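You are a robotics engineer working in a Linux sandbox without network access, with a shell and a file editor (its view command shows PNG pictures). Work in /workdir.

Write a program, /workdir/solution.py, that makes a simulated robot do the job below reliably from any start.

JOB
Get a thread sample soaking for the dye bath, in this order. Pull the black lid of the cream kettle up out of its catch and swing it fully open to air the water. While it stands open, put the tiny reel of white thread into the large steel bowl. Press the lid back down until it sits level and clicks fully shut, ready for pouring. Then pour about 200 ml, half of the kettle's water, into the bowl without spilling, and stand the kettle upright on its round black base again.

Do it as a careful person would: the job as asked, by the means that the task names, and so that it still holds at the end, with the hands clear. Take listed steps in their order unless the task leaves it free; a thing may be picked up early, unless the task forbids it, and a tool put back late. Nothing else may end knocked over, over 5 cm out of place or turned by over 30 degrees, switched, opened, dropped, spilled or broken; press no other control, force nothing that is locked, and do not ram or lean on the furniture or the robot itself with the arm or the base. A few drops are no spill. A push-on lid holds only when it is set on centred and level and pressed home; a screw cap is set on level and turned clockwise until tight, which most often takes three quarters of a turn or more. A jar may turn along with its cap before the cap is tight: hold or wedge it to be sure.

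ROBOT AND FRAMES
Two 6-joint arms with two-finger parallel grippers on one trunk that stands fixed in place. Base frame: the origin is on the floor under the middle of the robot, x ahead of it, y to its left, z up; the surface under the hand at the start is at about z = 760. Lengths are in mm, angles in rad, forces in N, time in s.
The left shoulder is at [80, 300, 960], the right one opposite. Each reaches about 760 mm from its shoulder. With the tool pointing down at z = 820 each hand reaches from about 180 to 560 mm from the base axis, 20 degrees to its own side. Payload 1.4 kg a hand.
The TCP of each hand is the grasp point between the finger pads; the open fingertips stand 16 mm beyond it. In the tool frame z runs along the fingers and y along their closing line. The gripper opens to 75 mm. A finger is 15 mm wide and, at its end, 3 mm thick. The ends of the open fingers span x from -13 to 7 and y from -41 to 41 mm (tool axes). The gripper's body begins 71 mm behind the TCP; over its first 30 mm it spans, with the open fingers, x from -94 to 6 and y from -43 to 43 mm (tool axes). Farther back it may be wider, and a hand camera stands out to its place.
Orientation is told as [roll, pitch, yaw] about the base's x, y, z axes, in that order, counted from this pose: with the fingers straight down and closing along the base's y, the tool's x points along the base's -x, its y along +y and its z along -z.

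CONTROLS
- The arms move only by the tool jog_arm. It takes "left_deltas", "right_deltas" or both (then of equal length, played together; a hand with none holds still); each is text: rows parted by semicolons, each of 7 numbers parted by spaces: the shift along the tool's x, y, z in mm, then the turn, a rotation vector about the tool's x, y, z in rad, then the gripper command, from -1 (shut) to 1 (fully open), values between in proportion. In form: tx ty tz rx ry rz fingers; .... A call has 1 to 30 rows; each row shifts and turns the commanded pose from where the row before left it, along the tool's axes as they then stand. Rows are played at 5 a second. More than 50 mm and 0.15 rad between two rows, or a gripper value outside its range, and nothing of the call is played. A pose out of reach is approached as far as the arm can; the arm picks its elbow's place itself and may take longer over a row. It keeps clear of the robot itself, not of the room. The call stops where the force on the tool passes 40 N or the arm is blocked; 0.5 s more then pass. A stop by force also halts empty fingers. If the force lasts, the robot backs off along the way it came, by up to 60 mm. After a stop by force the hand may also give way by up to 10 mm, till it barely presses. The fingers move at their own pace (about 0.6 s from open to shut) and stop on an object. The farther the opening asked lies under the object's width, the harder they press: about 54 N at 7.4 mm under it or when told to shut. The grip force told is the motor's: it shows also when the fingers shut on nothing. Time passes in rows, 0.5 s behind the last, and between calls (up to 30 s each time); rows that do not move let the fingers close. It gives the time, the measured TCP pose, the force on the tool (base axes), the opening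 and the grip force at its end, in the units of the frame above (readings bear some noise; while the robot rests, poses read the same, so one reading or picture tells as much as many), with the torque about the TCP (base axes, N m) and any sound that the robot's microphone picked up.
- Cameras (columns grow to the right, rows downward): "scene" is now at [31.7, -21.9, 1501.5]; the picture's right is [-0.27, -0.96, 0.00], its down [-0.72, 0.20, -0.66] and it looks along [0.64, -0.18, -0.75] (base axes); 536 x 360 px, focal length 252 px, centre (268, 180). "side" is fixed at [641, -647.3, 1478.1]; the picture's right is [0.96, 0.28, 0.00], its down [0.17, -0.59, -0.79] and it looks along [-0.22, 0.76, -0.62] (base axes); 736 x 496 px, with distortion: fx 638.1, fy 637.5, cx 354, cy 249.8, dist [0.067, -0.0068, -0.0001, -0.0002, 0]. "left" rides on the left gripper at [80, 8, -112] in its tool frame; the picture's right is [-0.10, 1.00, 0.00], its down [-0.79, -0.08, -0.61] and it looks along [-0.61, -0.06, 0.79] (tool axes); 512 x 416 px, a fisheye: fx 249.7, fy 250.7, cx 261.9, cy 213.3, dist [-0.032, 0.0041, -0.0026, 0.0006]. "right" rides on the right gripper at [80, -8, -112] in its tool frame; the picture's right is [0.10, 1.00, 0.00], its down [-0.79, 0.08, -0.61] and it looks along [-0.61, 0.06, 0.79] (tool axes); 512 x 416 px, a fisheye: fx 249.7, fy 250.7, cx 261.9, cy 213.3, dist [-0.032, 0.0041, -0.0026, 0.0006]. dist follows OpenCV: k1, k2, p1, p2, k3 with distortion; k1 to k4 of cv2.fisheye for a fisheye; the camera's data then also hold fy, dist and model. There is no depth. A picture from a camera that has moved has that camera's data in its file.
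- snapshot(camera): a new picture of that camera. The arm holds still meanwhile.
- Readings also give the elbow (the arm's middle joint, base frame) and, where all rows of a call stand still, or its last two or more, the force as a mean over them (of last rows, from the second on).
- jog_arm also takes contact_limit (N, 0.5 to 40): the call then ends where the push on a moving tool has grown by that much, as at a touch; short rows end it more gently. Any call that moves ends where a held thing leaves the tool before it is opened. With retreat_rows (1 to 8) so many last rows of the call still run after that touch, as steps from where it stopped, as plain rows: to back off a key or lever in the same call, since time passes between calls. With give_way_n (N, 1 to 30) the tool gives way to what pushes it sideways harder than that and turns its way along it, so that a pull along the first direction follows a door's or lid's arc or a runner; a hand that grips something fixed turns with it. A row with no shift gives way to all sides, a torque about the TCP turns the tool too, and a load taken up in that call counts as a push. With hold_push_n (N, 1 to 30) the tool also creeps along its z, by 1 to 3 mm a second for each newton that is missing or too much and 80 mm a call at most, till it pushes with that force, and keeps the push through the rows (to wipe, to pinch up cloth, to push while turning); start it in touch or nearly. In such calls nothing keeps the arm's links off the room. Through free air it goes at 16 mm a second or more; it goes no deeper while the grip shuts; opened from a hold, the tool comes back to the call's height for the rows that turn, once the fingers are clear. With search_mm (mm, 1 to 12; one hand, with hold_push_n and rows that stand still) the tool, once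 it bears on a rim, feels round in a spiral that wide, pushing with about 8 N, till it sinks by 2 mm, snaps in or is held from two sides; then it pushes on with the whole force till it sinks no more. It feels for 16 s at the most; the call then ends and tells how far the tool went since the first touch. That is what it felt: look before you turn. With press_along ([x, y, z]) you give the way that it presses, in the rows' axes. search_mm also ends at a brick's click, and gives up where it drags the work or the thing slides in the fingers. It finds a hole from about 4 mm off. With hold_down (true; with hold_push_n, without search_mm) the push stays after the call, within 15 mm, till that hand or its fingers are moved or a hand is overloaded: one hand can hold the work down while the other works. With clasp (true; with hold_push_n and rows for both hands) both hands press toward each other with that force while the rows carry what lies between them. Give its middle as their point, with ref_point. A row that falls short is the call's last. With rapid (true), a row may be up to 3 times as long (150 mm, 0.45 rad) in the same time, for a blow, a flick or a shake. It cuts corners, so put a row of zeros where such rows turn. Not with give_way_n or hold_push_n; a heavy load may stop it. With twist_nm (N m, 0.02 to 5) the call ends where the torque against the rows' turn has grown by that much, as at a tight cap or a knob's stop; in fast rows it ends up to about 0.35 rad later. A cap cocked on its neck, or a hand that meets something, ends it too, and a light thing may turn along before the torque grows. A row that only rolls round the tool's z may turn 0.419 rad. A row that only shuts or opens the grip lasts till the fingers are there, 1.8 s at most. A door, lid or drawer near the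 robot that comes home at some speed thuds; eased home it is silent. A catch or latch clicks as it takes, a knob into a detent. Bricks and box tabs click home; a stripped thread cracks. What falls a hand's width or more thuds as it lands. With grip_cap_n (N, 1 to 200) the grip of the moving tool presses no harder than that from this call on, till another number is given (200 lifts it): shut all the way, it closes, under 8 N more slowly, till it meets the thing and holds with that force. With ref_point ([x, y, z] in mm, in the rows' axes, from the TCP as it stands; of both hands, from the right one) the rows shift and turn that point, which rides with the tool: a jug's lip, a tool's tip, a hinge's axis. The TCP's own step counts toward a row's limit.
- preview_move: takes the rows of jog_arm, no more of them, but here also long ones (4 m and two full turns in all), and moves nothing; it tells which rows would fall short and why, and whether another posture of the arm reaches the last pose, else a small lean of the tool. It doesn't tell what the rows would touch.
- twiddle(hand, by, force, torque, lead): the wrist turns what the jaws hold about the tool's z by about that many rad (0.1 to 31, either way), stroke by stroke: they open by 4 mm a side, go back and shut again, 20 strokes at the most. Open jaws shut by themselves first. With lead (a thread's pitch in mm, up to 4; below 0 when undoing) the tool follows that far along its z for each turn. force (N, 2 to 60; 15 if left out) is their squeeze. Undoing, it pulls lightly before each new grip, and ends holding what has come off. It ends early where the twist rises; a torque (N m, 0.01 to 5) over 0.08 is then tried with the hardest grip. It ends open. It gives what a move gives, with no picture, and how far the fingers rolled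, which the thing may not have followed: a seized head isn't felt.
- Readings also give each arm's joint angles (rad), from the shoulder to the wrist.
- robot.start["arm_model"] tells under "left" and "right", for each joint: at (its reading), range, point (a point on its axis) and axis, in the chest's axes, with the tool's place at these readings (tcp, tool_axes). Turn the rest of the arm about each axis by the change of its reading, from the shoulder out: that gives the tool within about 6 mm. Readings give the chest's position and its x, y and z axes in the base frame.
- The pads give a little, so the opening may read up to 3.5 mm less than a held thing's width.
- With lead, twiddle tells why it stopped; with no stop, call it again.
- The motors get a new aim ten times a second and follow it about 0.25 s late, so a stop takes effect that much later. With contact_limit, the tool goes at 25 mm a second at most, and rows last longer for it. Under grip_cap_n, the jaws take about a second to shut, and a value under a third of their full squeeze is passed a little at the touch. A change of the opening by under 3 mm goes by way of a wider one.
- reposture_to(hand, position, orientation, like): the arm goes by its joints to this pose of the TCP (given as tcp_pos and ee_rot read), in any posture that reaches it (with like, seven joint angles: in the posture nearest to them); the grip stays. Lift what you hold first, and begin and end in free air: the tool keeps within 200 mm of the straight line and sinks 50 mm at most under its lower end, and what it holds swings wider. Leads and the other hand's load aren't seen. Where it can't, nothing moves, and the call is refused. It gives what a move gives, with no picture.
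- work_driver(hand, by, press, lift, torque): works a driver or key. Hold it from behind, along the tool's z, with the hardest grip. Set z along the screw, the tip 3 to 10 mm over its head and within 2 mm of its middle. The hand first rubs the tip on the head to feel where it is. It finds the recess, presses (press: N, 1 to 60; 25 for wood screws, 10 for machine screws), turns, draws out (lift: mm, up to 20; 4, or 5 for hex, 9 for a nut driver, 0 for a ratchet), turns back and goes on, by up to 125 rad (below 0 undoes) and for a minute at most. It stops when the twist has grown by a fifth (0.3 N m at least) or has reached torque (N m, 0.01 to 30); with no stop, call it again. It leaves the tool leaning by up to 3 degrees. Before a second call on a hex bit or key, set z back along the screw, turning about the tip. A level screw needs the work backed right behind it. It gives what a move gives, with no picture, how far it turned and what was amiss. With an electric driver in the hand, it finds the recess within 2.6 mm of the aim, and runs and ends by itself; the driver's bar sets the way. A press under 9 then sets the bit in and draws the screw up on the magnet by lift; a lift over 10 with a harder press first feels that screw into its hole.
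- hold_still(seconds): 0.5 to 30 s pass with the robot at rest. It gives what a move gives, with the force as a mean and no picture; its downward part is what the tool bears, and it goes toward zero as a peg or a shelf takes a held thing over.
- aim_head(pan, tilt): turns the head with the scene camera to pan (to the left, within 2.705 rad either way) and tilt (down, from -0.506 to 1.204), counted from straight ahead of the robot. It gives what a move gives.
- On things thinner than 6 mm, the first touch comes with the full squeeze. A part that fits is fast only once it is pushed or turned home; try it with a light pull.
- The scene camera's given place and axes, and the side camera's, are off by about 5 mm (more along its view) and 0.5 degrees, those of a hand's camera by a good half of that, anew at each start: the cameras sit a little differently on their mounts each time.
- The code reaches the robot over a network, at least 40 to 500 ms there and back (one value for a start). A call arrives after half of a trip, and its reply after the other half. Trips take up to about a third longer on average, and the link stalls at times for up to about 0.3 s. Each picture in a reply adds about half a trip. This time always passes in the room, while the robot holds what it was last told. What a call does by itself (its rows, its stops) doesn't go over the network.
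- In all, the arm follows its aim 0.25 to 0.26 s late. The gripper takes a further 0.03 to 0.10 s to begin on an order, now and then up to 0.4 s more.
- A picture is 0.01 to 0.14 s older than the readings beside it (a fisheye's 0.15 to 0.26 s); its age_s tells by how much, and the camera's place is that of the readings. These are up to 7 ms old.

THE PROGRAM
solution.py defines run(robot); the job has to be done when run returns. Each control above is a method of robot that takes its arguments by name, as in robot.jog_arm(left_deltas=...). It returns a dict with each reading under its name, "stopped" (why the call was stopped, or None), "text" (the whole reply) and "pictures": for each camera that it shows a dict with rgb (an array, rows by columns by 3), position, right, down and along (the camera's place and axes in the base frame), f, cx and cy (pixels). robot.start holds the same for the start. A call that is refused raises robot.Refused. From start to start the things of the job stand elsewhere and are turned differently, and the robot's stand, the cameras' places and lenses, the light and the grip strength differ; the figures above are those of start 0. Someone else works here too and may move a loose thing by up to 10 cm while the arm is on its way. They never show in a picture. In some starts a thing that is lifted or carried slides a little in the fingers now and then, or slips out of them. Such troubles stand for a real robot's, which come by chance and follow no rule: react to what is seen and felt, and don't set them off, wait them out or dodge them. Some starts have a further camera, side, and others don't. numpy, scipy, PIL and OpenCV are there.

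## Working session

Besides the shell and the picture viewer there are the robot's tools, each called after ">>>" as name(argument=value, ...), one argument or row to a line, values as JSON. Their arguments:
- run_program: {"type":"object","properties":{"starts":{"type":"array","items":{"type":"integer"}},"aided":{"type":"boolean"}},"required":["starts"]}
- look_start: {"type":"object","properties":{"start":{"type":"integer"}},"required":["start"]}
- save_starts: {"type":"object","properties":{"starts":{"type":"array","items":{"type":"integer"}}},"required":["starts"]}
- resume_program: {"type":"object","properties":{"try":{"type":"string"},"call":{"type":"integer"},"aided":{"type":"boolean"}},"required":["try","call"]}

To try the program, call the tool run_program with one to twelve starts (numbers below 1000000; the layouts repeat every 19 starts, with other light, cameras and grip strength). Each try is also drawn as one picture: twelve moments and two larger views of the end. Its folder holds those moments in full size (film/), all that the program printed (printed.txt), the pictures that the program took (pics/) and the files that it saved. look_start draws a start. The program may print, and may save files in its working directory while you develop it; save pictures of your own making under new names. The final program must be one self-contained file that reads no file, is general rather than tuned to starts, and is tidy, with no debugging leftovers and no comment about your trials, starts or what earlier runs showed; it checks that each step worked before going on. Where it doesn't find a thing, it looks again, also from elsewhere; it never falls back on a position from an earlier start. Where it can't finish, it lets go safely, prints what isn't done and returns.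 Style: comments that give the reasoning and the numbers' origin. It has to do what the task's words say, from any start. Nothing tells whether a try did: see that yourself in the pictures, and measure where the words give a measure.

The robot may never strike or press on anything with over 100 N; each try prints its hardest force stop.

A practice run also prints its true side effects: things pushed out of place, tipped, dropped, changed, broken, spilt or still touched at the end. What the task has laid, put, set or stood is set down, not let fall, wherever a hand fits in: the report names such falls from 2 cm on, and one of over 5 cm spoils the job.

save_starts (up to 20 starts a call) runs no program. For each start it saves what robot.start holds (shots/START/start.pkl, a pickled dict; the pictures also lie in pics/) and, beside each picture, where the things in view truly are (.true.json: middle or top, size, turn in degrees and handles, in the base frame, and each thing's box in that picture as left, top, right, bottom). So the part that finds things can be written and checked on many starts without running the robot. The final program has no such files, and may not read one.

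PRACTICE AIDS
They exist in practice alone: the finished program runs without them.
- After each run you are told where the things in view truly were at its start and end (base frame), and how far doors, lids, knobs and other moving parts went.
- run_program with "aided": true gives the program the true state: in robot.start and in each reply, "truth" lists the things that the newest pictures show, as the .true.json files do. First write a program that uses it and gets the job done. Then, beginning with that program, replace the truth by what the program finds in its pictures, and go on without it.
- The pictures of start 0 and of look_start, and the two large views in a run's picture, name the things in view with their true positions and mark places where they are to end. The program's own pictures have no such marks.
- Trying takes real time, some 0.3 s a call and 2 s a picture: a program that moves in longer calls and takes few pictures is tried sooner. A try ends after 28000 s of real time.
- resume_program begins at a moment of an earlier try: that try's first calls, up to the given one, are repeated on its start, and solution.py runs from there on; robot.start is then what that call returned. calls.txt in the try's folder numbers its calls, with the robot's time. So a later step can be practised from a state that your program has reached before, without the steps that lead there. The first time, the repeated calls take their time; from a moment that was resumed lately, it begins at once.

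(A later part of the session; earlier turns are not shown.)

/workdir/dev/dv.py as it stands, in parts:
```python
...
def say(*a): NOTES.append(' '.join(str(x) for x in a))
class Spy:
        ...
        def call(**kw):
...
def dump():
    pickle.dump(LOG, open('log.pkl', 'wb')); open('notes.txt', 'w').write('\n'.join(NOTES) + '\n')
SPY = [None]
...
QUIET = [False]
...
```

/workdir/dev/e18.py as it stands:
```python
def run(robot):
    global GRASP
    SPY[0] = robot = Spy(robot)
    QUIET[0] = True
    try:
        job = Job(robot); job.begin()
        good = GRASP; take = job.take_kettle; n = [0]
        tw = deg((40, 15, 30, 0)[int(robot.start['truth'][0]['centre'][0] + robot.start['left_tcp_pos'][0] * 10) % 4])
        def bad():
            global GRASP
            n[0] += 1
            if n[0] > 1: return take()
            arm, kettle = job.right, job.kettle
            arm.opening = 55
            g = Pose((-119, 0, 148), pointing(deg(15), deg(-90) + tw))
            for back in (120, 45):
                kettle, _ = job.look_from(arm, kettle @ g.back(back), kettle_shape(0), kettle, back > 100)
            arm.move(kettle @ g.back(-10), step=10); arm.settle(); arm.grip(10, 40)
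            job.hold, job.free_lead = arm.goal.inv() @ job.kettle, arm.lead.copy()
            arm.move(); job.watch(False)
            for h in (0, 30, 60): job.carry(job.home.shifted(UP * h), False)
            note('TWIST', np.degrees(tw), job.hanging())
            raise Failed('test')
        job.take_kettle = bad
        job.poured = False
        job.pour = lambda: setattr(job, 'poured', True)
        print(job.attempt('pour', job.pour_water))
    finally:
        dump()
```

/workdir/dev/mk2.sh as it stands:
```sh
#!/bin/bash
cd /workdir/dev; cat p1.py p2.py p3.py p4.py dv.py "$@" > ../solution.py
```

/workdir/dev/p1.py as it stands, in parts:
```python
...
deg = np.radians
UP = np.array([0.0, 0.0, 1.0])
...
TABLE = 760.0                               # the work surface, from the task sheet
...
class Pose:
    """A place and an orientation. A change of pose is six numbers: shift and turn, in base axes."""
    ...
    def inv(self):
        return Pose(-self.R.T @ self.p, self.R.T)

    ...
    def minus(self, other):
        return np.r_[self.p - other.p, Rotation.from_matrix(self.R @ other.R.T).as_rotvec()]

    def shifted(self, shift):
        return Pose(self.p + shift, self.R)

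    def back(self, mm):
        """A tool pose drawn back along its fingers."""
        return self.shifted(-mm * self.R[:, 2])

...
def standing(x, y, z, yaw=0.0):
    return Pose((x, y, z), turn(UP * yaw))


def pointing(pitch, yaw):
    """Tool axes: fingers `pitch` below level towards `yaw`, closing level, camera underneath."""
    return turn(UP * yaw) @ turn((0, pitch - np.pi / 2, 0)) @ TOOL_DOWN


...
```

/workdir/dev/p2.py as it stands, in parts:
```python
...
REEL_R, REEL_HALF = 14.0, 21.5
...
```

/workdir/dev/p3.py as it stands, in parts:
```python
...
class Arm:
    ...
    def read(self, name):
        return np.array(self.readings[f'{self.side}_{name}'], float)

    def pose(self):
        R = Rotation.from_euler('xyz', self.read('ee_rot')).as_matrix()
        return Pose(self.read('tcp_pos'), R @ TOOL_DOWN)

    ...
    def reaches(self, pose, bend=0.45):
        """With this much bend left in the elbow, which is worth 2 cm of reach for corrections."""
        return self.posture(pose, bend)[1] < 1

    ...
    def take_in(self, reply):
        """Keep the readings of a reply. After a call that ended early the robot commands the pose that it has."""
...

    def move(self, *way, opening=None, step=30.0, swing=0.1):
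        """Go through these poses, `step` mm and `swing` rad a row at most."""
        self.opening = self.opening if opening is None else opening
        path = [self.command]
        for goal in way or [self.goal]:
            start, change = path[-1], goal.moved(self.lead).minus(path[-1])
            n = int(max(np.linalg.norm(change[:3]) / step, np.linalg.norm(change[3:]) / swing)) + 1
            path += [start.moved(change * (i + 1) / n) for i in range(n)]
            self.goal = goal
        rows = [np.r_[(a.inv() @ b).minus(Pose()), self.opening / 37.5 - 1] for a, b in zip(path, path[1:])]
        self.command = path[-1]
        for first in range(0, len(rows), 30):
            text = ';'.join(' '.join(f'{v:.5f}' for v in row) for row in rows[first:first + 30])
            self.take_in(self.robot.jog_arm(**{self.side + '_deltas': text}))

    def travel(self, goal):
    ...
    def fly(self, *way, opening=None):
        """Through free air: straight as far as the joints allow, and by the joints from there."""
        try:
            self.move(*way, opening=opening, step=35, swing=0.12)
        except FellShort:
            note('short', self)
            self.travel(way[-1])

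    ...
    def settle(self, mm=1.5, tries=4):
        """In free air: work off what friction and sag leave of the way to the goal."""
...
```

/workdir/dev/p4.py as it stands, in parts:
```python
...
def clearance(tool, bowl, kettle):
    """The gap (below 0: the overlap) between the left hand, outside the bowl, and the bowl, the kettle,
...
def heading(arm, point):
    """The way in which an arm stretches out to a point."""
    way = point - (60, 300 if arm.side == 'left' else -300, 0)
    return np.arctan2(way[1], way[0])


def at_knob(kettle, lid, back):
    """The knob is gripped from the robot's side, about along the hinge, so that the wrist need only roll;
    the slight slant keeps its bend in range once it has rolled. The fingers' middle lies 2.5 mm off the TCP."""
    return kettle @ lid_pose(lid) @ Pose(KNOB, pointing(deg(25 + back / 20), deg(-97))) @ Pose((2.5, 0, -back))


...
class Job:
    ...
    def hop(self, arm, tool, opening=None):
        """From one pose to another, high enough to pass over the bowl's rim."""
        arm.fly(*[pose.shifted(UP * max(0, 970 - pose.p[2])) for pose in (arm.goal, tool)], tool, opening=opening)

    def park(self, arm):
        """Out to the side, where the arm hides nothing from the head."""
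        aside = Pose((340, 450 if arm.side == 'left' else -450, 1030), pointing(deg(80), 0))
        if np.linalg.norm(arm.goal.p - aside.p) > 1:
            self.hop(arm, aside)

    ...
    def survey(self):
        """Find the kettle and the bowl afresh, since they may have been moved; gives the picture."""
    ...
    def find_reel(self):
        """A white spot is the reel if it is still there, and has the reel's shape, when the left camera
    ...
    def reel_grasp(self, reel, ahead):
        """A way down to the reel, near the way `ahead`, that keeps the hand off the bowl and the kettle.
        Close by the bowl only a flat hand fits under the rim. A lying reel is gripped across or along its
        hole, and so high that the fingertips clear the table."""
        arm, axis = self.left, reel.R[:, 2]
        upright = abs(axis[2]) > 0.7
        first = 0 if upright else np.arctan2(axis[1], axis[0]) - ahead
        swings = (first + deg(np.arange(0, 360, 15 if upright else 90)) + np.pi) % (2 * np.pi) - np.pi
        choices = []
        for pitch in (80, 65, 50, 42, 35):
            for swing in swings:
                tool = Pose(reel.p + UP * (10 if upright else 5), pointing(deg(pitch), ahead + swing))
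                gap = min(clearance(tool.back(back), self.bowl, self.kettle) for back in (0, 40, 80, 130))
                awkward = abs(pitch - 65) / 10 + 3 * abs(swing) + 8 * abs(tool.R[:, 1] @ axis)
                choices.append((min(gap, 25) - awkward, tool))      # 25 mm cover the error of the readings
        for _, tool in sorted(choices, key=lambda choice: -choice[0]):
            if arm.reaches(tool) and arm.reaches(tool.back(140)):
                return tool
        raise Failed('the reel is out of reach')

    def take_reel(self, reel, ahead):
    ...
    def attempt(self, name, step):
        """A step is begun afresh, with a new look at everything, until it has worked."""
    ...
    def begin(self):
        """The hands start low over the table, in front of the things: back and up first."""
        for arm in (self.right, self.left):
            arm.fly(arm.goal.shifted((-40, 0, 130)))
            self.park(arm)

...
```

```bash
cd /workdir/dev; cp final_v2.py ../solution.py; grep -n -E '#(3[0-9]|4[0-9]|5[0-9]|6[0-9]) |!!' ../runs/048_start721643/notes.txt | cut -c1-420 | head -70
```

```text
18:      fit #33 reel_shape 0.86 [-15.7   0.9   3.9] [-0.3 -0.2  0.8]
19:      fit #33 reel_shape 0.53 [-8.1 -0.4  4. ] [ -0.1   0.2 -16.5]
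20:      fit #33 reel_shape 0.35 [-3.3  2.1 -0.9] [  0.2   0.1 -43.1]
21:      fit #33 reel_shape 0.27 [ -6.8 -13.5  -5.3] [-0.2  0.7 27.5]
22:      fit #33 reel_shape 0.52 [-10.1  -3.3   5.1] [-0.2  0.2 17. ]
23:      fit #33 reel_shape 0.89 [11.8 -7.   6.2] [-0.5 -1.1  0.2]
24:      fit #33 reel_shape 0.67 [12.  -5.8 15. ] [ -0.5  -1.2 -18.7]
25:      fit #33 reel_shape 0.65 [12.8 -5.9 14.2] [ -0.5  -1.1 -62.9]
26:      fit #33 reel_shape 0.31 [  7.  -15.5  10.4] [-1.  -0.6 24.1]
27:      fit #33 reel_shape 0.67 [10.2 -7.5 16.1] [-0.7 -1.1 17.7]
28:      fit #33 reel_shape 0.4 [  6.3 -27.3   8.1] [-1.2 -0.5 -0. ]
29:      fit #33 reel_shape 0.4 [  8.7 -36.9  14.2] [-1.7 -0.6  3.7]
30:      fit #33 reel_shape 0.26 [ 28.3 -21.4  26.2] [-1.  -1.7 -4.6]
31:      fit #33 reel_shape 0.41 [10.7 22.5  5. ] [ 1.1 -0.6  0.8]
32:      fit #33 reel_shape 0.41 [ 14.3 -22.8  14.1] [-0.9 -0.8  2.3]
33:#33 t=65 reel? [429. 181. 790.] 0.89 <[427.8 167.  787.7] [-0.5 -1.1  0.2]>
34:      fit #37 reel_shape 0.85 [-0.9  0.2  3.6] [-0.2  0.5 -0.4]
35:   !! 38 75.8 None ["left hand out of reach, approached as far as the arm can: row 1 (row 1: the arm would meet the robot's body; short by 22.0 mm and 0.0 rad)"]
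36:#38 t=76 short [left [315.8 172.3 874.1] err [0. 0. 0.] [0. 0. 0.] lag [0. 0. 0.] [0. 0. 0.] F [-1.1 -0.4  1.7] op 50.1]
37:#38 t=76 TROUBLE put the reel into the bowl it found no way there; nothing moved
38:      fit #42 kettle_round 0.72 [-1.1 -5.   5.8] [-0.2 -0.2 -0.1]
39:      fit #42 kettle_body 0.82 [-2.4  0.9  1.9] [ 0.   0.  -1.2]
40:      fit #42 kettle_body 0.64 [-1.6  0.5  1.9] [-0.   0.  -0.1]
41:      fit #42 bowl_shape 0.86 [-12.2  -6.9  12.4] [ 0.1 -0.8 -0. ]
42:#42 t=83 survey 0.82 0.86 <[561.5 -89.1 783.7] [-0.2  0.2 88.7]> <[592.8 198.1 772.4] [ 0.1 -0.8 -0. ]>
43:      fit #46 reel_shape 0.88 [-5.6  6.1 -0.6] [ 0.1 -0.2 -0.9]
44:      fit #46 reel_shape 0.42 [1.6 3.8 0.4] [  0.2  -0.1 -41.2]
45:      fit #46 reel_shape 0.51 [-6.2  1.3  4.4] [-0.2  0.  68.1]
46:      fit #46 reel_shape 0.61 [-6.8  4.4  7.6] [-0.5 -0.1 26.6]
47:      fit #46 reel_shape 0.65 [-5.4  7.3  8.5] [ -0.4  -0.2 -10. ]
48:      fit #46 reel_shape 0.89 [  7.1 -17.7   2.6] [-0.7 -0.5 -0.4]
49:      fit #46 reel_shape 0.66 [  7.2 -15.9  12.5] [ -1.2  -0.6 -54.3]
50:      fit #46 reel_shape 0.64 [  5.  -16.1  13.3] [-1.  -0.3 71.5]
51:      fit #46 reel_shape 0.65 [  5.  -16.   13.4] [-1.1 -0.4 27. ]
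52:      fit #46 reel_shape 0.7 [  6.9 -15.7  12.9] [ -1.2  -0.6 -10.8]
53:      fit #46 reel_shape 0.85 [-3.4 33.1 -3.6] [ 1.  -0.  -1.1]
54:      fit #46 reel_shape 0.35 [25.1  7.6  9. ] [ -0.   -1.2 -30.5]
55:      fit #46 reel_shape 0.24 [ 0.8 -0.4  0.4] [ 0.  -0.1  3.9]
56:      fit #46 reel_shape 0.48 [ 3.3 16.3 -6.2] [ 0.7 -0.1 25.5]
57:      fit #46 reel_shape 0.49 [ 2.8 17.2 -5.4] [  0.7  -0.2 -18.5]
58:#46 t=95 reel? [429. 181. 790.] 0.89 <[423.1 168.3 784.1] [-0.7 -0.5 -0.4]>
59:      fit #49 reel_shape 0.81 [ 5.7 -0.9  4. ] [-0.4 -0.2 -0.3]
60:      fit #52 reel_shape 0.9 [-3.6  2.8  0.6] [-1.   1.5 -1.1]
61:#59 t=116 place pitch 72
62:      fit #63 bowl_shape 0.7 [ 6.2 -5.2  2.6] [-1.  -1.3  1. ]
63:#63 t=124 place pitch 72
64:      fit #66 bowl_shape 0.59 [-0.6 -1.2 -0.3] [ 0.1 -0.8 -0.2]
65:#66 t=127 place pitch 72
80:   !! 97 182.4 None ['heard: click']
```

```bash
cd /workdir/dev; cat > e19.py <<'E'

def run(robot):
    SPY[0] = robot = Spy(robot)
    QUIET[0] = True
    try:
        job = Job(robot); job.begin(); arm = job.left
        job.hop(arm, Pose((427, 167, 788), pointing(deg(55), heading(arm, np.array([427, 167, 788.])))).back(170), 75)
        first = True
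        for x, y in ((427, 167), (380, 120), (380, 250), (450, 40)):
          for pitch in (35, 42, 50, 65):
            line = ''
            for yaw in range(-75, 61, 15):
                tool = Pose((x, y, 796), pointing(deg(pitch), deg(yaw)))
                if not (arm.reaches(tool) and arm.reaches(tool.back(140))): line += '  .  '; continue
                far = tool.back(140)
                path = [arm.command] + [p.shifted(UP * max(0, 970 - p.p[2])) for p in (arm.goal, far)] + [far, tool.back(55), tool]
                rows = [np.r_[(a.inv() @ b).minus(Pose()), 0.3] for a, b in zip(path, path[1:])]
                t0 = robot.last['time_s']
                r = robot.preview_move(left_deltas=';'.join(' '.join(f'{v:.5f}' for v in row) for row in rows))
                say(x, y, pitch, yaw, {k: v for k, v in r.items() if k != 'pictures'})
                line += ' body' if 'body' in r['text'] else ' shrt' if 'short by' in r['text'] else '  ok '
            print(x, y, pitch, line)
    finally:
        dump()
E
./mk2.sh e19.py
```

```text
(no output)
```

>>> run_program(
  starts=[721643],
  aided=true,
)

```text
start 721643: the program ran to its end; ended at 53 s after 148 calls; force stops 0; side effects: none; picture: runs/049_start721643/film.png
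truly, at the start (base frame, mm): kettle lid middle [561.0, -93.0, 975.0], turned to -0.0 degrees (shut 0.0, open 82.0); thread spool middle [416.0, 174.0, 781.0], turned 157.0 degrees; dye bowl middle [593.0, 196.0, 822.0], turned 94.0 degrees; kettle middle [560.0, -121.0, 874.0], turned -90.0 degrees; kettle plug middle [540.0, -330.0, 781.0], turned -90.0 degrees; kettle switch middle [463.0, -145.0, 798.0], turned to 0.0 degrees (shut 0.0, open 14.0); kettle base cord middle [569.0, -218.0, 769.0]; kettle base middle [560.0, -90.0, 771.0], turned -90.0 degrees; ball winder crank middle [660.0, -570.0, 823.0], turned to 0.0 degrees (shut 0.0, open 360.0); ball winder core middle [740.0, -130.0, 807.0], turned -90.0 degrees; ball winder core middle [800.0, -210.0, 807.0], turned -90.0 degrees
truly, at the end (base frame, mm): kettle lid middle [561.0, -93.0, 975.0], turned to -0.0 degrees (shut 0.0, open 82.0); thread spool middle [416.0, 174.0, 781.0], turned 157.0 degrees; dye bowl middle [593.0, 196.0, 822.0], turned 94.0 degrees; kettle middle [560.0, -121.0, 874.0], turned -90.0 degrees; kettle plug middle [540.0, -330.0, 781.0], turned -90.0 degrees; kettle switch middle [463.0, -145.0, 798.0], turned to 0.0 degrees (shut 0.0, open 14.0); ball winder crank middle [660.0, -570.0, 823.0], turned to 0.0 degrees (shut 0.0, open 360.0); kettle base middle [560.0, -90.0, 771.0], turned -90.0 degrees; kettle base cord middle [569.0, -218.0, 769.0]
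truly, parts that move: kettle lid turns from 0 (shut) to 82 (open) degrees: -0 at the start, -0 to -0 on the way, -0 at the end; kettle switch turns from 0 (shut) to 14 (open) degrees: 0 at the start, 0 to 0 on the way, 0 at the end; ball winder crank turns from 0 (shut) to 360 (open) degrees: 0 at the start, 0 to 0 on the way, 0 at the end
427 167 35   ok   ok   ok   ok   ok  body  ok   ok   ok   .  
427 167 42   ok   ok   ok   ok   ok   ok   ok   ok   ok   .  
427 167 50   ok   ok   ok   ok   ok   ok   ok   ok   ok  shrt
427 167 65   ok   ok   ok   ok   ok   ok   ok   ok   ok   ok 
380 120 35   ok   ok   ok  body body body body body  .    .  
380 120 42   ok   ok   ok   ok   ok  body  ok   ok  shrt  .  
380 120 50   ok   ok   ok   ok   ok   ok   ok   ok   ok   .  
380 120 65   ok   ok   ok   ok   ok   ok   ok   ok   ok   ok 
380 250 35   .    ok   ok  body  .    .   body body  ok   .  
380 250 42   ok   ok   ok   ok  body body  ok   ok   ok   ok 
380 250 50   ok   ok   ok   ok   ok   ok   ok   ok   ok   ok 
380 250 65   ok   ok   ok   ok   ok   ok   ok   ok   ok   ok 
450 40 35   ok   ok   ok   ok   ok   ok   ok   ok   .    .  
450 40 42   ok   ok   ok   ok   ok   ok   ok   ok   .    .  
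450 40 50   ok   ok   ok   ok   ok   ok   ok   ok   .    .  
450 40 65   ok   ok   ok   ok   ok   ok   ok   ok  shrt  .
```

```bash
cd /workdir/dev; cp final_v2.py ../solution.py; N=../runs/049_start721643/notes.txt; sed -n '1p;6p' $N | cut -c1-900; grep -m2 -E '^(427 167 50 60|380 120 42 45)' $N | cut -c1-900; grep body $N | cut -c1-260 | head -20; grep -n 'note(' p3.py
```

```text
427 167 35 -75 {'stopped': None, 'text': 'every row is in reach', 'every row is in reach': '', 'truth': [{'name': 'kettle lid', 'centre': [561.0, -93.0, 975.0], 'handles': [[560.0, -77.0, 998.0]], 'moves': 'turns', 'axis': [1.0, 0.0, 0.0], 'pivot': [560.0, -152.0, 975.0], 'now': -0.0, 'shut_open': [0.0, 82.0]}, {'name': 'thread spool', 'centre': [416.0, 174.0, 781.0], 'size': [28.0, 28.0, 43.0], 'yaw': 157.0, 'tilt': 0, 'foot_top_z': [760.0, 803.0]}, {'name': 'dye bowl', 'centre': [593.0, 196.0, 822.0], 'size': [260.0, 256.0, 125.0], 'yaw': 94.0, 'tilt': 0, 'foot_top_z': [760.0, 885.0]}, {'name': 'kettle', 'centre': [560.0, -121.0, 874.0], 'size': [219.0, 156.0, 196.0], 'yaw': -90.0, 'tilt': 0, 'foot_top_z': [776.0, 972.0], 'handles': [[560.0, -215.0, 889.0]]}, {'name': 'kettle plug', 'centre': [540.0, -330.0, 781.0], 'size': [36.0, 40.0, 43.0], 'yaw': -90.0, 'tilt': 0, 'foot_top_z': [76
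427 167 35 0 {'stopped': None, 'text': "left hand would fall short: row 4 (row 4: the arm would meet the robot's body; short by 80.0 mm and 0.0 rad; another posture of the arm reaches the last pose)", 'left hand would fall short': "row 4 (row 4: the arm would meet the robot's body; short by 80.0 mm and 0.0 rad; another posture of the arm reaches the last pose)", 'truth': [{'name': 'kettle lid', 'centre': [561.0, -93.0, 975.0], 'handles': [[560.0, -77.0, 998.0]], 'moves': 'turns', 'axis': [1.0, 0.0, 0.0], 'pivot': [560.0, -152.0, 975.0], 'now': -0.0, 'shut_open': [0.0, 82.0]}, {'name': 'thread spool', 'centre': [416.0, 174.0, 781.0], 'size': [28.0, 28.0, 43.0], 'yaw': 157.0, 'tilt': 0, 'foot_top_z': [760.0, 803.0]}, {'name': 'dye bowl', 'centre': [593.0, 196.0, 822.0], 'size': [260.0, 256.0, 125.0], 'yaw': 94.0, 'tilt': 0, 'foot_top_z': [760.0, 885.0]}, {'name': 'kettle', 'centre': [560.0
427 167 50 60 {'stopped': None, 'text': 'left hand would fall short: row 2 (row 2: joint 4 at its end (1 is at the shoulder); short by 3.0 mm and 0.035 rad; another posture of the arm reaches the last pose)', 'left hand would fall short': 'row 2 (row 2: joint 4 at its end (1 is at the shoulder); short by 3.0 mm and 0.035 rad; another posture of the arm reaches the last pose)', 'truth': [{'name': 'kettle lid', 'centre': [561.0, -93.0, 975.0], 'handles': [[560.0, -77.0, 998.0]], 'moves': 'turns', 'axis': [1.0, 0.0, 0.0], 'pivot': [560.0, -152.0, 975.0], 'now': -0.0, 'shut_open': [0.0, 82.0]}, {'name': 'thread spool', 'centre': [416.0, 174.0, 781.0], 'size': [28.0, 28.0, 43.0], 'yaw': 157.0, 'tilt': 0, 'foot_top_z': [760.0, 803.0]}, {'name': 'dye bowl', 'centre': [593.0, 196.0, 822.0], 'size': [260.0, 256.0, 125.0], 'yaw': 94.0, 'tilt': 0, 'foot_top_z': [760.0, 885.0]}, {'name': 'kettle', '
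380 120 42 45 {'stopped': None, 'text': 'left hand would fall short: row 2 (row 2: joint 4 at its end (1 is at the shoulder); short by 3.0 mm and 0.017 rad; another posture of the arm reaches the last pose)', 'left hand would fall short': 'row 2 (row 2: joint 4 at its end (1 is at the shoulder); short by 3.0 mm and 0.017 rad; another posture of the arm reaches the last pose)', 'truth': [{'name': 'kettle lid', 'centre': [561.0, -93.0, 975.0], 'handles': [[560.0, -77.0, 998.0]], 'moves': 'turns', 'axis': [1.0, 0.0, 0.0], 'pivot': [560.0, -152.0, 975.0], 'now': -0.0, 'shut_open': [0.0, 82.0]}, {'name': 'thread spool', 'centre': [416.0, 174.0, 781.0], 'size': [28.0, 28.0, 43.0], 'yaw': 157.0, 'tilt': 0, 'foot_top_z': [760.0, 803.0]}, {'name': 'dye bowl', 'centre': [593.0, 196.0, 822.0], 'size': [260.0, 256.0, 125.0], 'yaw': 94.0, 'tilt': 0, 'foot_top_z': [760.0, 885.0]}, {'name': 'kettle', '
427 167 35 0 {'stopped': None, 'text': "left hand would fall short: row 4 (row 4: the arm would meet the robot's body; short by 80.0 mm and 0.0 rad; another posture of the arm reaches the last pose)", 'left hand would fall short': "row 4 (row 4: the arm would 
380 120 35 -30 {'stopped': None, 'text': "left hand would fall short: row 4, 5 (row 4: the arm would meet the robot's body; short by 83.0 mm and 0.0 rad; another posture of the arm reaches the last pose)", 'left hand would fall short': "row 4, 5 (row 4: the ar
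380 120 35 -15 {'stopped': None, 'text': "left hand would fall short: row 4, 5 (row 4: the arm would meet the robot's body; short by 83.0 mm and 0.0 rad; another posture of the arm reaches the last pose)", 'left hand would fall short': "row 4, 5 (row 4: the ar
380 120 35 0 {'stopped': None, 'text': "left hand would fall short: row 4, 5 (row 4: the arm would meet the robot's body; short by 82.0 mm and 0.0 rad; another posture of the arm reaches the last pose)", 'left hand would fall short': "row 4, 5 (row 4: the arm 
380 120 35 15 {'stopped': None, 'text': "left hand would fall short: row 4, 5 (row 4: the arm would meet the robot's body; short by 81.0 mm and 0.0 rad; another posture of the arm reaches the last pose)", 'left hand would fall short': "row 4, 5 (row 4: the arm
380 120 35 30 {'stopped': None, 'text': "left hand would fall short: row 4, 5 (row 4: the arm would meet the robot's body; short by 81.0 mm and 0.0 rad; another posture of the arm reaches the last pose)", 'left hand would fall short': "row 4, 5 (row 4: the arm
380 120 42 0 {'stopped': None, 'text': "left hand would fall short: row 4, 5 (row 4: the arm would meet the robot's body; short by 34.0 mm and 0.0 rad; another posture of the arm reaches the last pose)", 'left hand would fall short': "row 4, 5 (row 4: the arm 
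380 250 35 -30 {'stopped': None, 'text': "left hand would fall short: row 4, 5 (row 4: the arm would meet the robot's body; short by 83.0 mm and 0.0 rad; another posture of the arm reaches the last pose)", 'left hand would fall short': "row 4, 5 (row 4: the ar
380 250 35 15 {'stopped': None, 'text': "left hand would fall short: row 4, 5 (row 4: the arm would meet the robot's body; short by 81.0 mm and 0.0 rad; another posture of the arm reaches the last pose)", 'left hand would fall short': "row 4, 5 (row 4: the arm
380 250 35 30 {'stopped': None, 'text': "left hand would fall short: row 4, 5 (row 4: the arm would meet the robot's body; short by 81.0 mm and 0.0 rad; another posture of the arm reaches the last pose)", 'left hand would fall short': "row 4, 5 (row 4: the arm
380 250 42 -15 {'stopped': None, 'text': "left hand would fall short: row 3 (row 3: the arm would meet the robot's body; short by 73.0 mm and 0.0 rad; another posture of the arm reaches the last pose)", 'left hand would fall short': "row 3 (row 3: the arm woul
380 250 42 0 {'stopped': None, 'text': "left hand would fall short: row 3, 4 (row 3: the arm would meet the robot's body; short by 81.0 mm and 0.0 rad; another posture of the arm reaches the last pose)", 'left hand would fall short': "row 3, 4 (row 3: the arm 
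115:            note('short', self)
```

```bash
cd /workdir/dev; cp p3.py p3_v7.py; cp p4.py p4_v7.py; cat ed.py; python3 - <<'E'
import re
def sub(f, a, b):
    s = open(f).read(); assert s.count(a) == 1, (f, a, s.count(a)); open(f, 'w').write(s.replace(a, b))
sub('p3.py', '''        rows = [np.r_[(a.inv() @ b).minus(Pose()), self.opening / 37.5 - 1] for a, b in zip(path, path[1:])]
        self.command = path[-1]
        for first in range(0, len(rows), 30):
            text = ';'.join(' '.join(f'{v:.5f}' for v in row) for row in rows[first:first + 30])
            self.take_in(self.robot.jog_arm(**{self.side + '_deltas': text}))
''', '''        self.command = path[-1]
        for first in range(0, len(path) - 1, 30):
            self.take_in(self.robot.jog_arm(**self.deltas(path[first:first + 31])))
''')
sub('p3.py', '''    def move(self, *way,''', '''    def deltas(self, path):
        """The rows that lead from each of these poses to the next, as the argument of a call."""
        rows = [np.r_[(a.inv() @ b).minus(Pose()), self.opening / 37.5 - 1] for a, b in zip(path, path[1:])]
        return {self.side + '_deltas': ';'.join(' '.join(f'{v:.5f}' for v in row) for row in rows)}

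    def meets_body(self, *way):
        """Whether the robot would stop the arm on this way, to keep it off its own trunk."""
        return 'body' in self.robot.preview_move(**self.deltas([self.command, *way]))['text']

    def move(self, *way,''')
sub('p4.py', '''        """From one pose to another, high enough to pass over the bowl's rim."""
        arm.fly(*[pose.shifted(UP * max(0, 970 - pose.p[2])) for pose in (arm.goal, tool)], tool, opening=opening)
''', '''        arm.fly(*overhead(arm.goal, tool), opening=opening)
''')
sub('p4.py', '''def at_knob(''', '''def overhead(start, end):
    """The way from one pose to another, high enough to pass over the bowl's rim."""
    return [pose.shifted(UP * max(0, 970 - pose.p[2])) for pose in (start, end)] + [end]


def at_knob(''')
sub('p4.py', '''            if arm.reaches(tool) and arm.reaches(tool.back(140)):
                return tool
''', '''            way = overhead(arm.goal, tool.back(140)) + [tool.back(55), tool]
            if arm.reaches(tool) and arm.reaches(tool.back(140)) and not arm.meets_body(*way):
                return tool
''')
E
cat > e20.py <<'E'

def run(robot):
    SPY[0] = robot = Spy(robot)
    QUIET[0] = True
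    try:
        job = Job(robot); job.begin(); arm = job.left; job.survey()
        print('bowl', job.bowl.p)
        for a in (-50, -25, 0, 25, 50):
            line = f'{a:4d}'
            for r in (135, 150, 170, 190):
                reel = standing(*(job.bowl.p[:2] - r * np.array([np.cos(deg(a)), np.sin(deg(a))])), TABLE + REEL_HALF)
                if r == 135: job.hop(arm, Pose((330, reel.p[1], 980), pointing(deg(55), heading(arm, reel.p))), 75)
                n = robot.n
                try:
                    t = job.reel_grasp(reel, heading(arm, reel.p)); z = t.R[:, 2]
                    gap = min(clearance(t.back(b), job.bowl, job.kettle) for b in (0, 40, 80, 130))
                    line += f' | r{r} p{np.degrees(np.arcsin(-z[2])):3.0f} y{np.degrees(np.arctan2(z[1], z[0])):4.0f} gap{gap:4.0f} n{robot.n - n}'
                except Failed as e: line += f' | r{r} {e}'
            print(line)
    finally:
        dump()
E
./mk2.sh e20.py
```

```text
class F:
    def __init__(s,n): s.n=n; s.s=open(n).read()
    def sub(s,a,b,n=1):
        assert s.s.count(a)==n,(s.s.count(a),a); s.s=s.s.replace(a,b); return s
    def between(s,a,b,new):
        i=s.s.index(a); j=s.s.index(b,i) if b else len(s.s); s.s=s.s[:i]+new+s.s[j:]; return s
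    def save(s): open(s.n,'w').write(s.s)
```

>>> run_program(
  starts=[721643,105531,102104],
  aided=true,
)

```text
start 721643: the program ran to its end; ended at 36 s after 31 calls; force stops 0; side effects: none; picture: runs/050_start721643/film.png
truly, at the start (base frame, mm): kettle lid middle [561.0, -93.0, 975.0], turned to -0.0 degrees (shut 0.0, open 82.0); thread spool middle [416.0, 174.0, 781.0], turned 157.0 degrees; dye bowl middle [593.0, 196.0, 822.0], turned 94.0 degrees; kettle middle [560.0, -121.0, 874.0], turned -90.0 degrees; kettle plug middle [540.0, -330.0, 781.0], turned -90.0 degrees; kettle switch middle [463.0, -145.0, 798.0], turned to 0.0 degrees (shut 0.0, open 14.0); kettle base cord middle [569.0, -218.0, 769.0]; kettle base middle [560.0, -90.0, 771.0], turned -90.0 degrees; ball winder crank middle [660.0, -570.0, 823.0], turned to 0.0 degrees (shut 0.0, open 360.0); ball winder core middle [740.0, -130.0, 807.0], turned -90.0 degrees; ball winder core middle [800.0, -210.0, 807.0], turned -90.0 degrees
truly, at the end (base frame, mm): kettle lid middle [561.0, -93.0, 975.0], turned to -0.0 degrees (shut 0.0, open 82.0); thread spool middle [416.0, 174.0, 781.0], turned 157.0 degrees; dye bowl middle [593.0, 196.0, 822.0], turned 94.0 degrees; kettle middle [560.0, -121.0, 874.0], turned -90.0 degrees; kettle switch middle [463.0, -145.0, 798.0], turned to 0.0 degrees (shut 0.0, open 14.0); kettle plug middle [540.0, -330.0, 781.0], turned -90.0 degrees; kettle base middle [560.0, -90.0, 771.0], turned -90.0 degrees; ball winder crank middle [660.0, -570.0, 823.0], turned to 0.0 degrees (shut 0.0, open 360.0); kettle base cord middle [569.0, -218.0, 769.0]
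truly, parts that move: kettle lid turns from 0 (shut) to 82 (open) degrees: -0 at the start, -0 to -0 on the way, -0 at the end; kettle switch turns from 0 (shut) to 14 (open) degrees: 0 at the start, 0 to 0 on the way, 0 at the end; ball winder crank turns from 0 (shut) to 360 (open) degrees: 0 at the start, 0 to 0 on the way, 0 at the end
bowl [591.1 197.8 760. ]
 -50 | r135 p 35 y -45 gap   6 n1 | r150 p 35 y -43 gap  17 n1 | r170 p 42 y -56 gap  21 n1 | r190 p 42 y -24 gap  25 n1
 -25 | r135 p 35 y -21 gap   6 n1 | r150 p 35 y -21 gap  18 n1 | r170 p 42 y -20 gap  21 n1 | r190 p 42 y  -3 gap  28 n1
   0 | r135 p 35 y   1 gap   7 n1 | r150 p 35 y  -0 gap  18 n1 | r170 p 42 y  -1 gap  21 n1 | r190 p 42 y -17 gap  32 n1
  25 | r135 p 35 y  24 gap   7 n1 | r150 p 35 y  22 gap  18 n1 | r170 p 42 y  20 gap  21 n1 | r190 p 42 y   3 gap  28 n1
  50 | r135 p 35 y  35 gap   6 n1 | r150 p 35 y  33 gap  12 n1 | r170 p 42 y  46 gap  21 n1 | r190 p 42 y  29 gap  26 n1

start 105531: the program ran to its end; ended at 41 s after 87 calls; force stops 0; side effects: none; picture: runs/050_start105531/film.png
truly, at the start (base frame, mm): kettle lid middle [511.0, -93.0, 975.0], turned to -0.0 degrees (shut 0.0, open 82.0); thread spool middle [373.0, 356.0, 781.0], turned 101.0 degrees; dye bowl middle [514.0, 181.0, 822.0], turned 178.0 degrees; kettle middle [510.0, -121.0, 874.0], turned -90.0 degrees; kettle plug middle [490.0, -330.0, 781.0], turned -90.0 degrees; kettle switch middle [413.0, -145.0, 798.0], turned to 0.0 degrees (shut 0.0, open 14.0); kettle base cord middle [519.0, -218.0, 769.0]; kettle base middle [510.0, -90.0, 771.0], turned -90.0 degrees; ball winder crank middle [610.0, -570.0, 823.0], turned to 0.0 degrees (shut 0.0, open 360.0); ball winder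 core middle [690.0, -130.0, 807.0], turned -90.0 degrees; ball winder core middle [750.0, -210.0, 807.0], turned -90.0 degrees; ball winder chuck middle [760.0, -498.0, 811.0], turned to 0.0 degrees (shut 0.0, open 360.0)
truly, at the end (base frame, mm): kettle lid middle [511.0, -93.0, 975.0], turned to -0.0 degrees (shut 0.0, open 82.0); thread spool middle [373.0, 356.0, 781.0], turned 101.0 degrees; dye bowl middle [514.0, 181.0, 822.0], turned 178.0 degrees; kettle middle [510.0, -121.0, 874.0], turned -90.0 degrees; kettle plug middle [490.0, -330.0, 781.0], turned -90.0 degrees; kettle switch middle [413.0, -145.0, 798.0], turned to 0.0 degrees (shut 0.0, open 14.0); kettle base middle [510.0, -90.0, 771.0], turned -90.0 degrees; ball winder crank middle [610.0, -570.0, 823.0], turned to 0.0 degrees (shut 0.0, open 360.0); kettle base cord middle [519.0, -218.0, 769.0]
truly, parts that move: kettle lid turns from 0 (shut) to 82 (open) degrees: -0 at the start, -0 to -0 on the way, -0 at the end; kettle switch turns from 0 (shut) to 14 (open) degrees: 0 at the start, 0 to 0 on the way, 0 at the end; ball winder crank turns from 0 (shut) to 360 (open) degrees: 0 at the start, 0 to 0 on the way, 0 at the end; ball winder chuck turns from 0 (shut) to 360 (open) degrees: 0 at the start, 0 to 0 on the way, 0 at the end
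bowl [508.5 182.7 760. ]
 -50 | r135 p 35 y -47 gap   6 n1 | r150 p 35 y -45 gap  18 n1 | r170 p 42 y -43 gap  20 n1 | r190 p 42 y -25 gap  26 n1
 -25 | r135 p 35 y -40 gap   6 n2 | r150 p 35 y -40 gap  14 n2 | r170 p 42 y -39 gap  18 n2 | r190 p 42 y -53 gap  24 n3
   0 | r135 p 50 y  -6 gap  -7 n8 | r150 p 50 y  -6 gap   1 n7 | r170 p 35 y -53 gap   6 n9 | r190 p 35 y -69 gap  15 n10
  25 | r135 p 42 y  17 gap  -0 n3 | r150 p 42 y  30 gap   6 n4 | r170 p 50 y  27 gap   9 n8 | r190 p 50 y  39 gap  18 n10
  50 | r135 p 35 y  29 gap   1 n1 | r150 p 35 y  27 gap   7 n1 | r170 p 42 y  39 gap  19 n1 | r190 p 42 y  36 gap  26 n1

start 102104: the program ran to its end; ended at 39 s after 86 calls; force stops 0; side effects: none; picture: runs/050_start102104/film.png
truly, at the start (base frame, mm): kettle lid middle [511.0, -143.0, 975.0], turned to -0.0 degrees (shut 0.0, open 82.0); thread spool middle [352.0, 285.0, 781.0], turned -145.0 degrees; dye bowl middle [520.0, 107.0, 822.0], turned -84.0 degrees; kettle middle [510.0, -171.0, 874.0], turned -90.0 degrees; kettle switch middle [413.0, -195.0, 798.0], turned to 0.0 degrees (shut 0.0, open 14.0); kettle plug middle [490.0, -380.0, 781.0], turned -90.0 degrees; kettle base cord middle [519.0, -268.0, 769.0]; kettle base middle [510.0, -140.0, 771.0], turned -90.0 degrees; ball winder core middle [690.0, -180.0, 807.0], turned -90.0 degrees; ball winder core middle [750.0, -260.0, 807.0], turned -90.0 degrees; taut yarn hank middle [626.0, 600.0, 813.0], turned -90.0 degrees; ball winder crank middle [610.0, -620.0, 823.0], turned to 0.0 degrees (shut 0.0, open 360.0); ball winder chuck middle [760.0, -548.0, 811.0], turned to 0.0 degrees (shut 0.0, open 360.0); empty spool middle [750.0, -40.0, 811.0], turned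 -90.0 degrees
truly, at the end (base frame, mm): kettle lid middle [511.0, -143.0, 975.0], turned to -0.0 degrees (shut 0.0, open 82.0); thread spool middle [352.0, 285.0, 781.0], turned -145.0 degrees; dye bowl middle [520.0, 107.0, 822.0], turned -84.0 degrees; kettle middle [510.0, -171.0, 874.0], turned -90.0 degrees; kettle switch middle [413.0, -195.0, 798.0], turned to 0.0 degrees (shut 0.0, open 14.0); kettle plug middle [490.0, -380.0, 781.0], turned -90.0 degrees; kettle base middle [510.0, -140.0, 771.0], turned -90.0 degrees; kettle base cord middle [519.0, -268.0, 769.0]; ball winder crank middle [610.0, -620.0, 823.0], turned to 0.0 degrees (shut 0.0, open 360.0); ball winder core middle [690.0, -180.0, 807.0], turned -90.0 degrees
truly, parts that move: kettle lid turns from 0 (shut) to 82 (open) degrees: -0 at the start, -0 to -0 on the way, -0 at the end; kettle switch turns from 0 (shut) to 14 (open) degrees: 0 at the start, 0 to 0 on the way, 0 at the end; ball winder crank turns from 0 (shut) to 360 (open) degrees: 0 at the start, 0 to 0 on the way, 0 at the end; ball winder chuck turns from 0 (shut) to 360 (open) degrees: 0 at the start, 0 to 0 on the way, 0 at the end
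bowl [509.3  97.6 760. ]
 -50 | r135 p 35 y -45 gap   6 n1 | r150 p 35 y -44 gap  17 n1 | r170 p 42 y -42 gap  20 n1 | r190 p 42 y -25 gap  26 n1
 -25 | r135 p 35 y -39 gap   6 n1 | r150 p 42 y -24 gap   8 n3 | r170 p 42 y -39 gap  18 n1 | r190 p 42 y -54 gap  23 n2
   0 | r135 p 50 y  -3 gap  -7 n9 | r150 p 50 y  -4 gap   1 n8 | r170 p 35 y -51 gap   6 n12 | r190 p 35 y -68 gap  15 n13
  25 | r135 p 42 y  22 gap  -0 n3 | r150 p 42 y  35 gap   5 n5 | r170 p 42 y  32 gap  20 n2 | r190 p 42 y  29 gap  36 n3
  50 | r135 p 42 y  35 gap  -4 n1 | r150 p 42 y  33 gap   4 n2 | r170 p 42 y  31 gap   8 n2 | r190 p 50 y -47 gap  10 n4
```

```bash
cd /workdir/dev; cat > e21.py <<'E'

def run(robot):
    SPY[0] = robot = Spy(robot)
    QUIET[0] = True
    try:
        job = Job(robot); job.begin(); arm = job.left; job.survey()
        k = int(robot.start['left_tcp_pos'][0] * 10) % 4
        a, r = ((0, 165), (20, 160), (-20, 160), (5, 180))[k]
        fake = standing(*(job.bowl.p[:2] - r * np.array([np.cos(deg(a)), np.sin(deg(a))])), TABLE + REEL_HALF)
        reel, way = job.find_reel()
        t = job.reel_grasp(fake, heading(arm, fake.p) - deg(35))
        grasp = job.reel_grasp
        job.reel_grasp = lambda reel, ahead: Pose(reel.p + UP * 10, t.R)
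        job.take_reel(reel, way)
        job.reel_grasp = grasp
        t = Pose(np.r_[t.p[:2], job.reel_taken.p[2]], t.R)
        job.hop(arm, t.back(60).shifted(UP * 10), 0); arm.settle(); arm.move(t.shifted(UP * 6), step=8); arm.settle(); arm.move(t); arm.move(opening=50); arm.move(t.back(100), step=10)
        job.reel_hold = None; job.park(arm); job.survey()
        T = robot.truth
        print('set', a, r, T['thread spool']['centre'], T['thread spool']['tilt'], T['dye bowl']['centre'], np.linalg.norm(np.subtract(T['thread spool']['centre'], T['dye bowl']['centre'])[:2]))
        def logged(reel, ahead):
            n = robot.n; t = grasp(reel, ahead); z = t.R[:, 2]
            print(f'grasp p{np.degrees(np.arcsin(-z[2])):3.0f} y{np.degrees(np.arctan2(z[1], z[0])):4.0f} gap {clearance(t, job.bowl, job.kettle):.0f} n{robot.n - n}')
            return t
        job.reel_grasp = logged
        print(job.attempt('reel', job.put_reel))
    finally:
        dump()
E
./mk2.sh e21.py; python3 -c "print([s%19 for s in (105531,102104,721643)])"
```

```text
[5, 17, 4]
```

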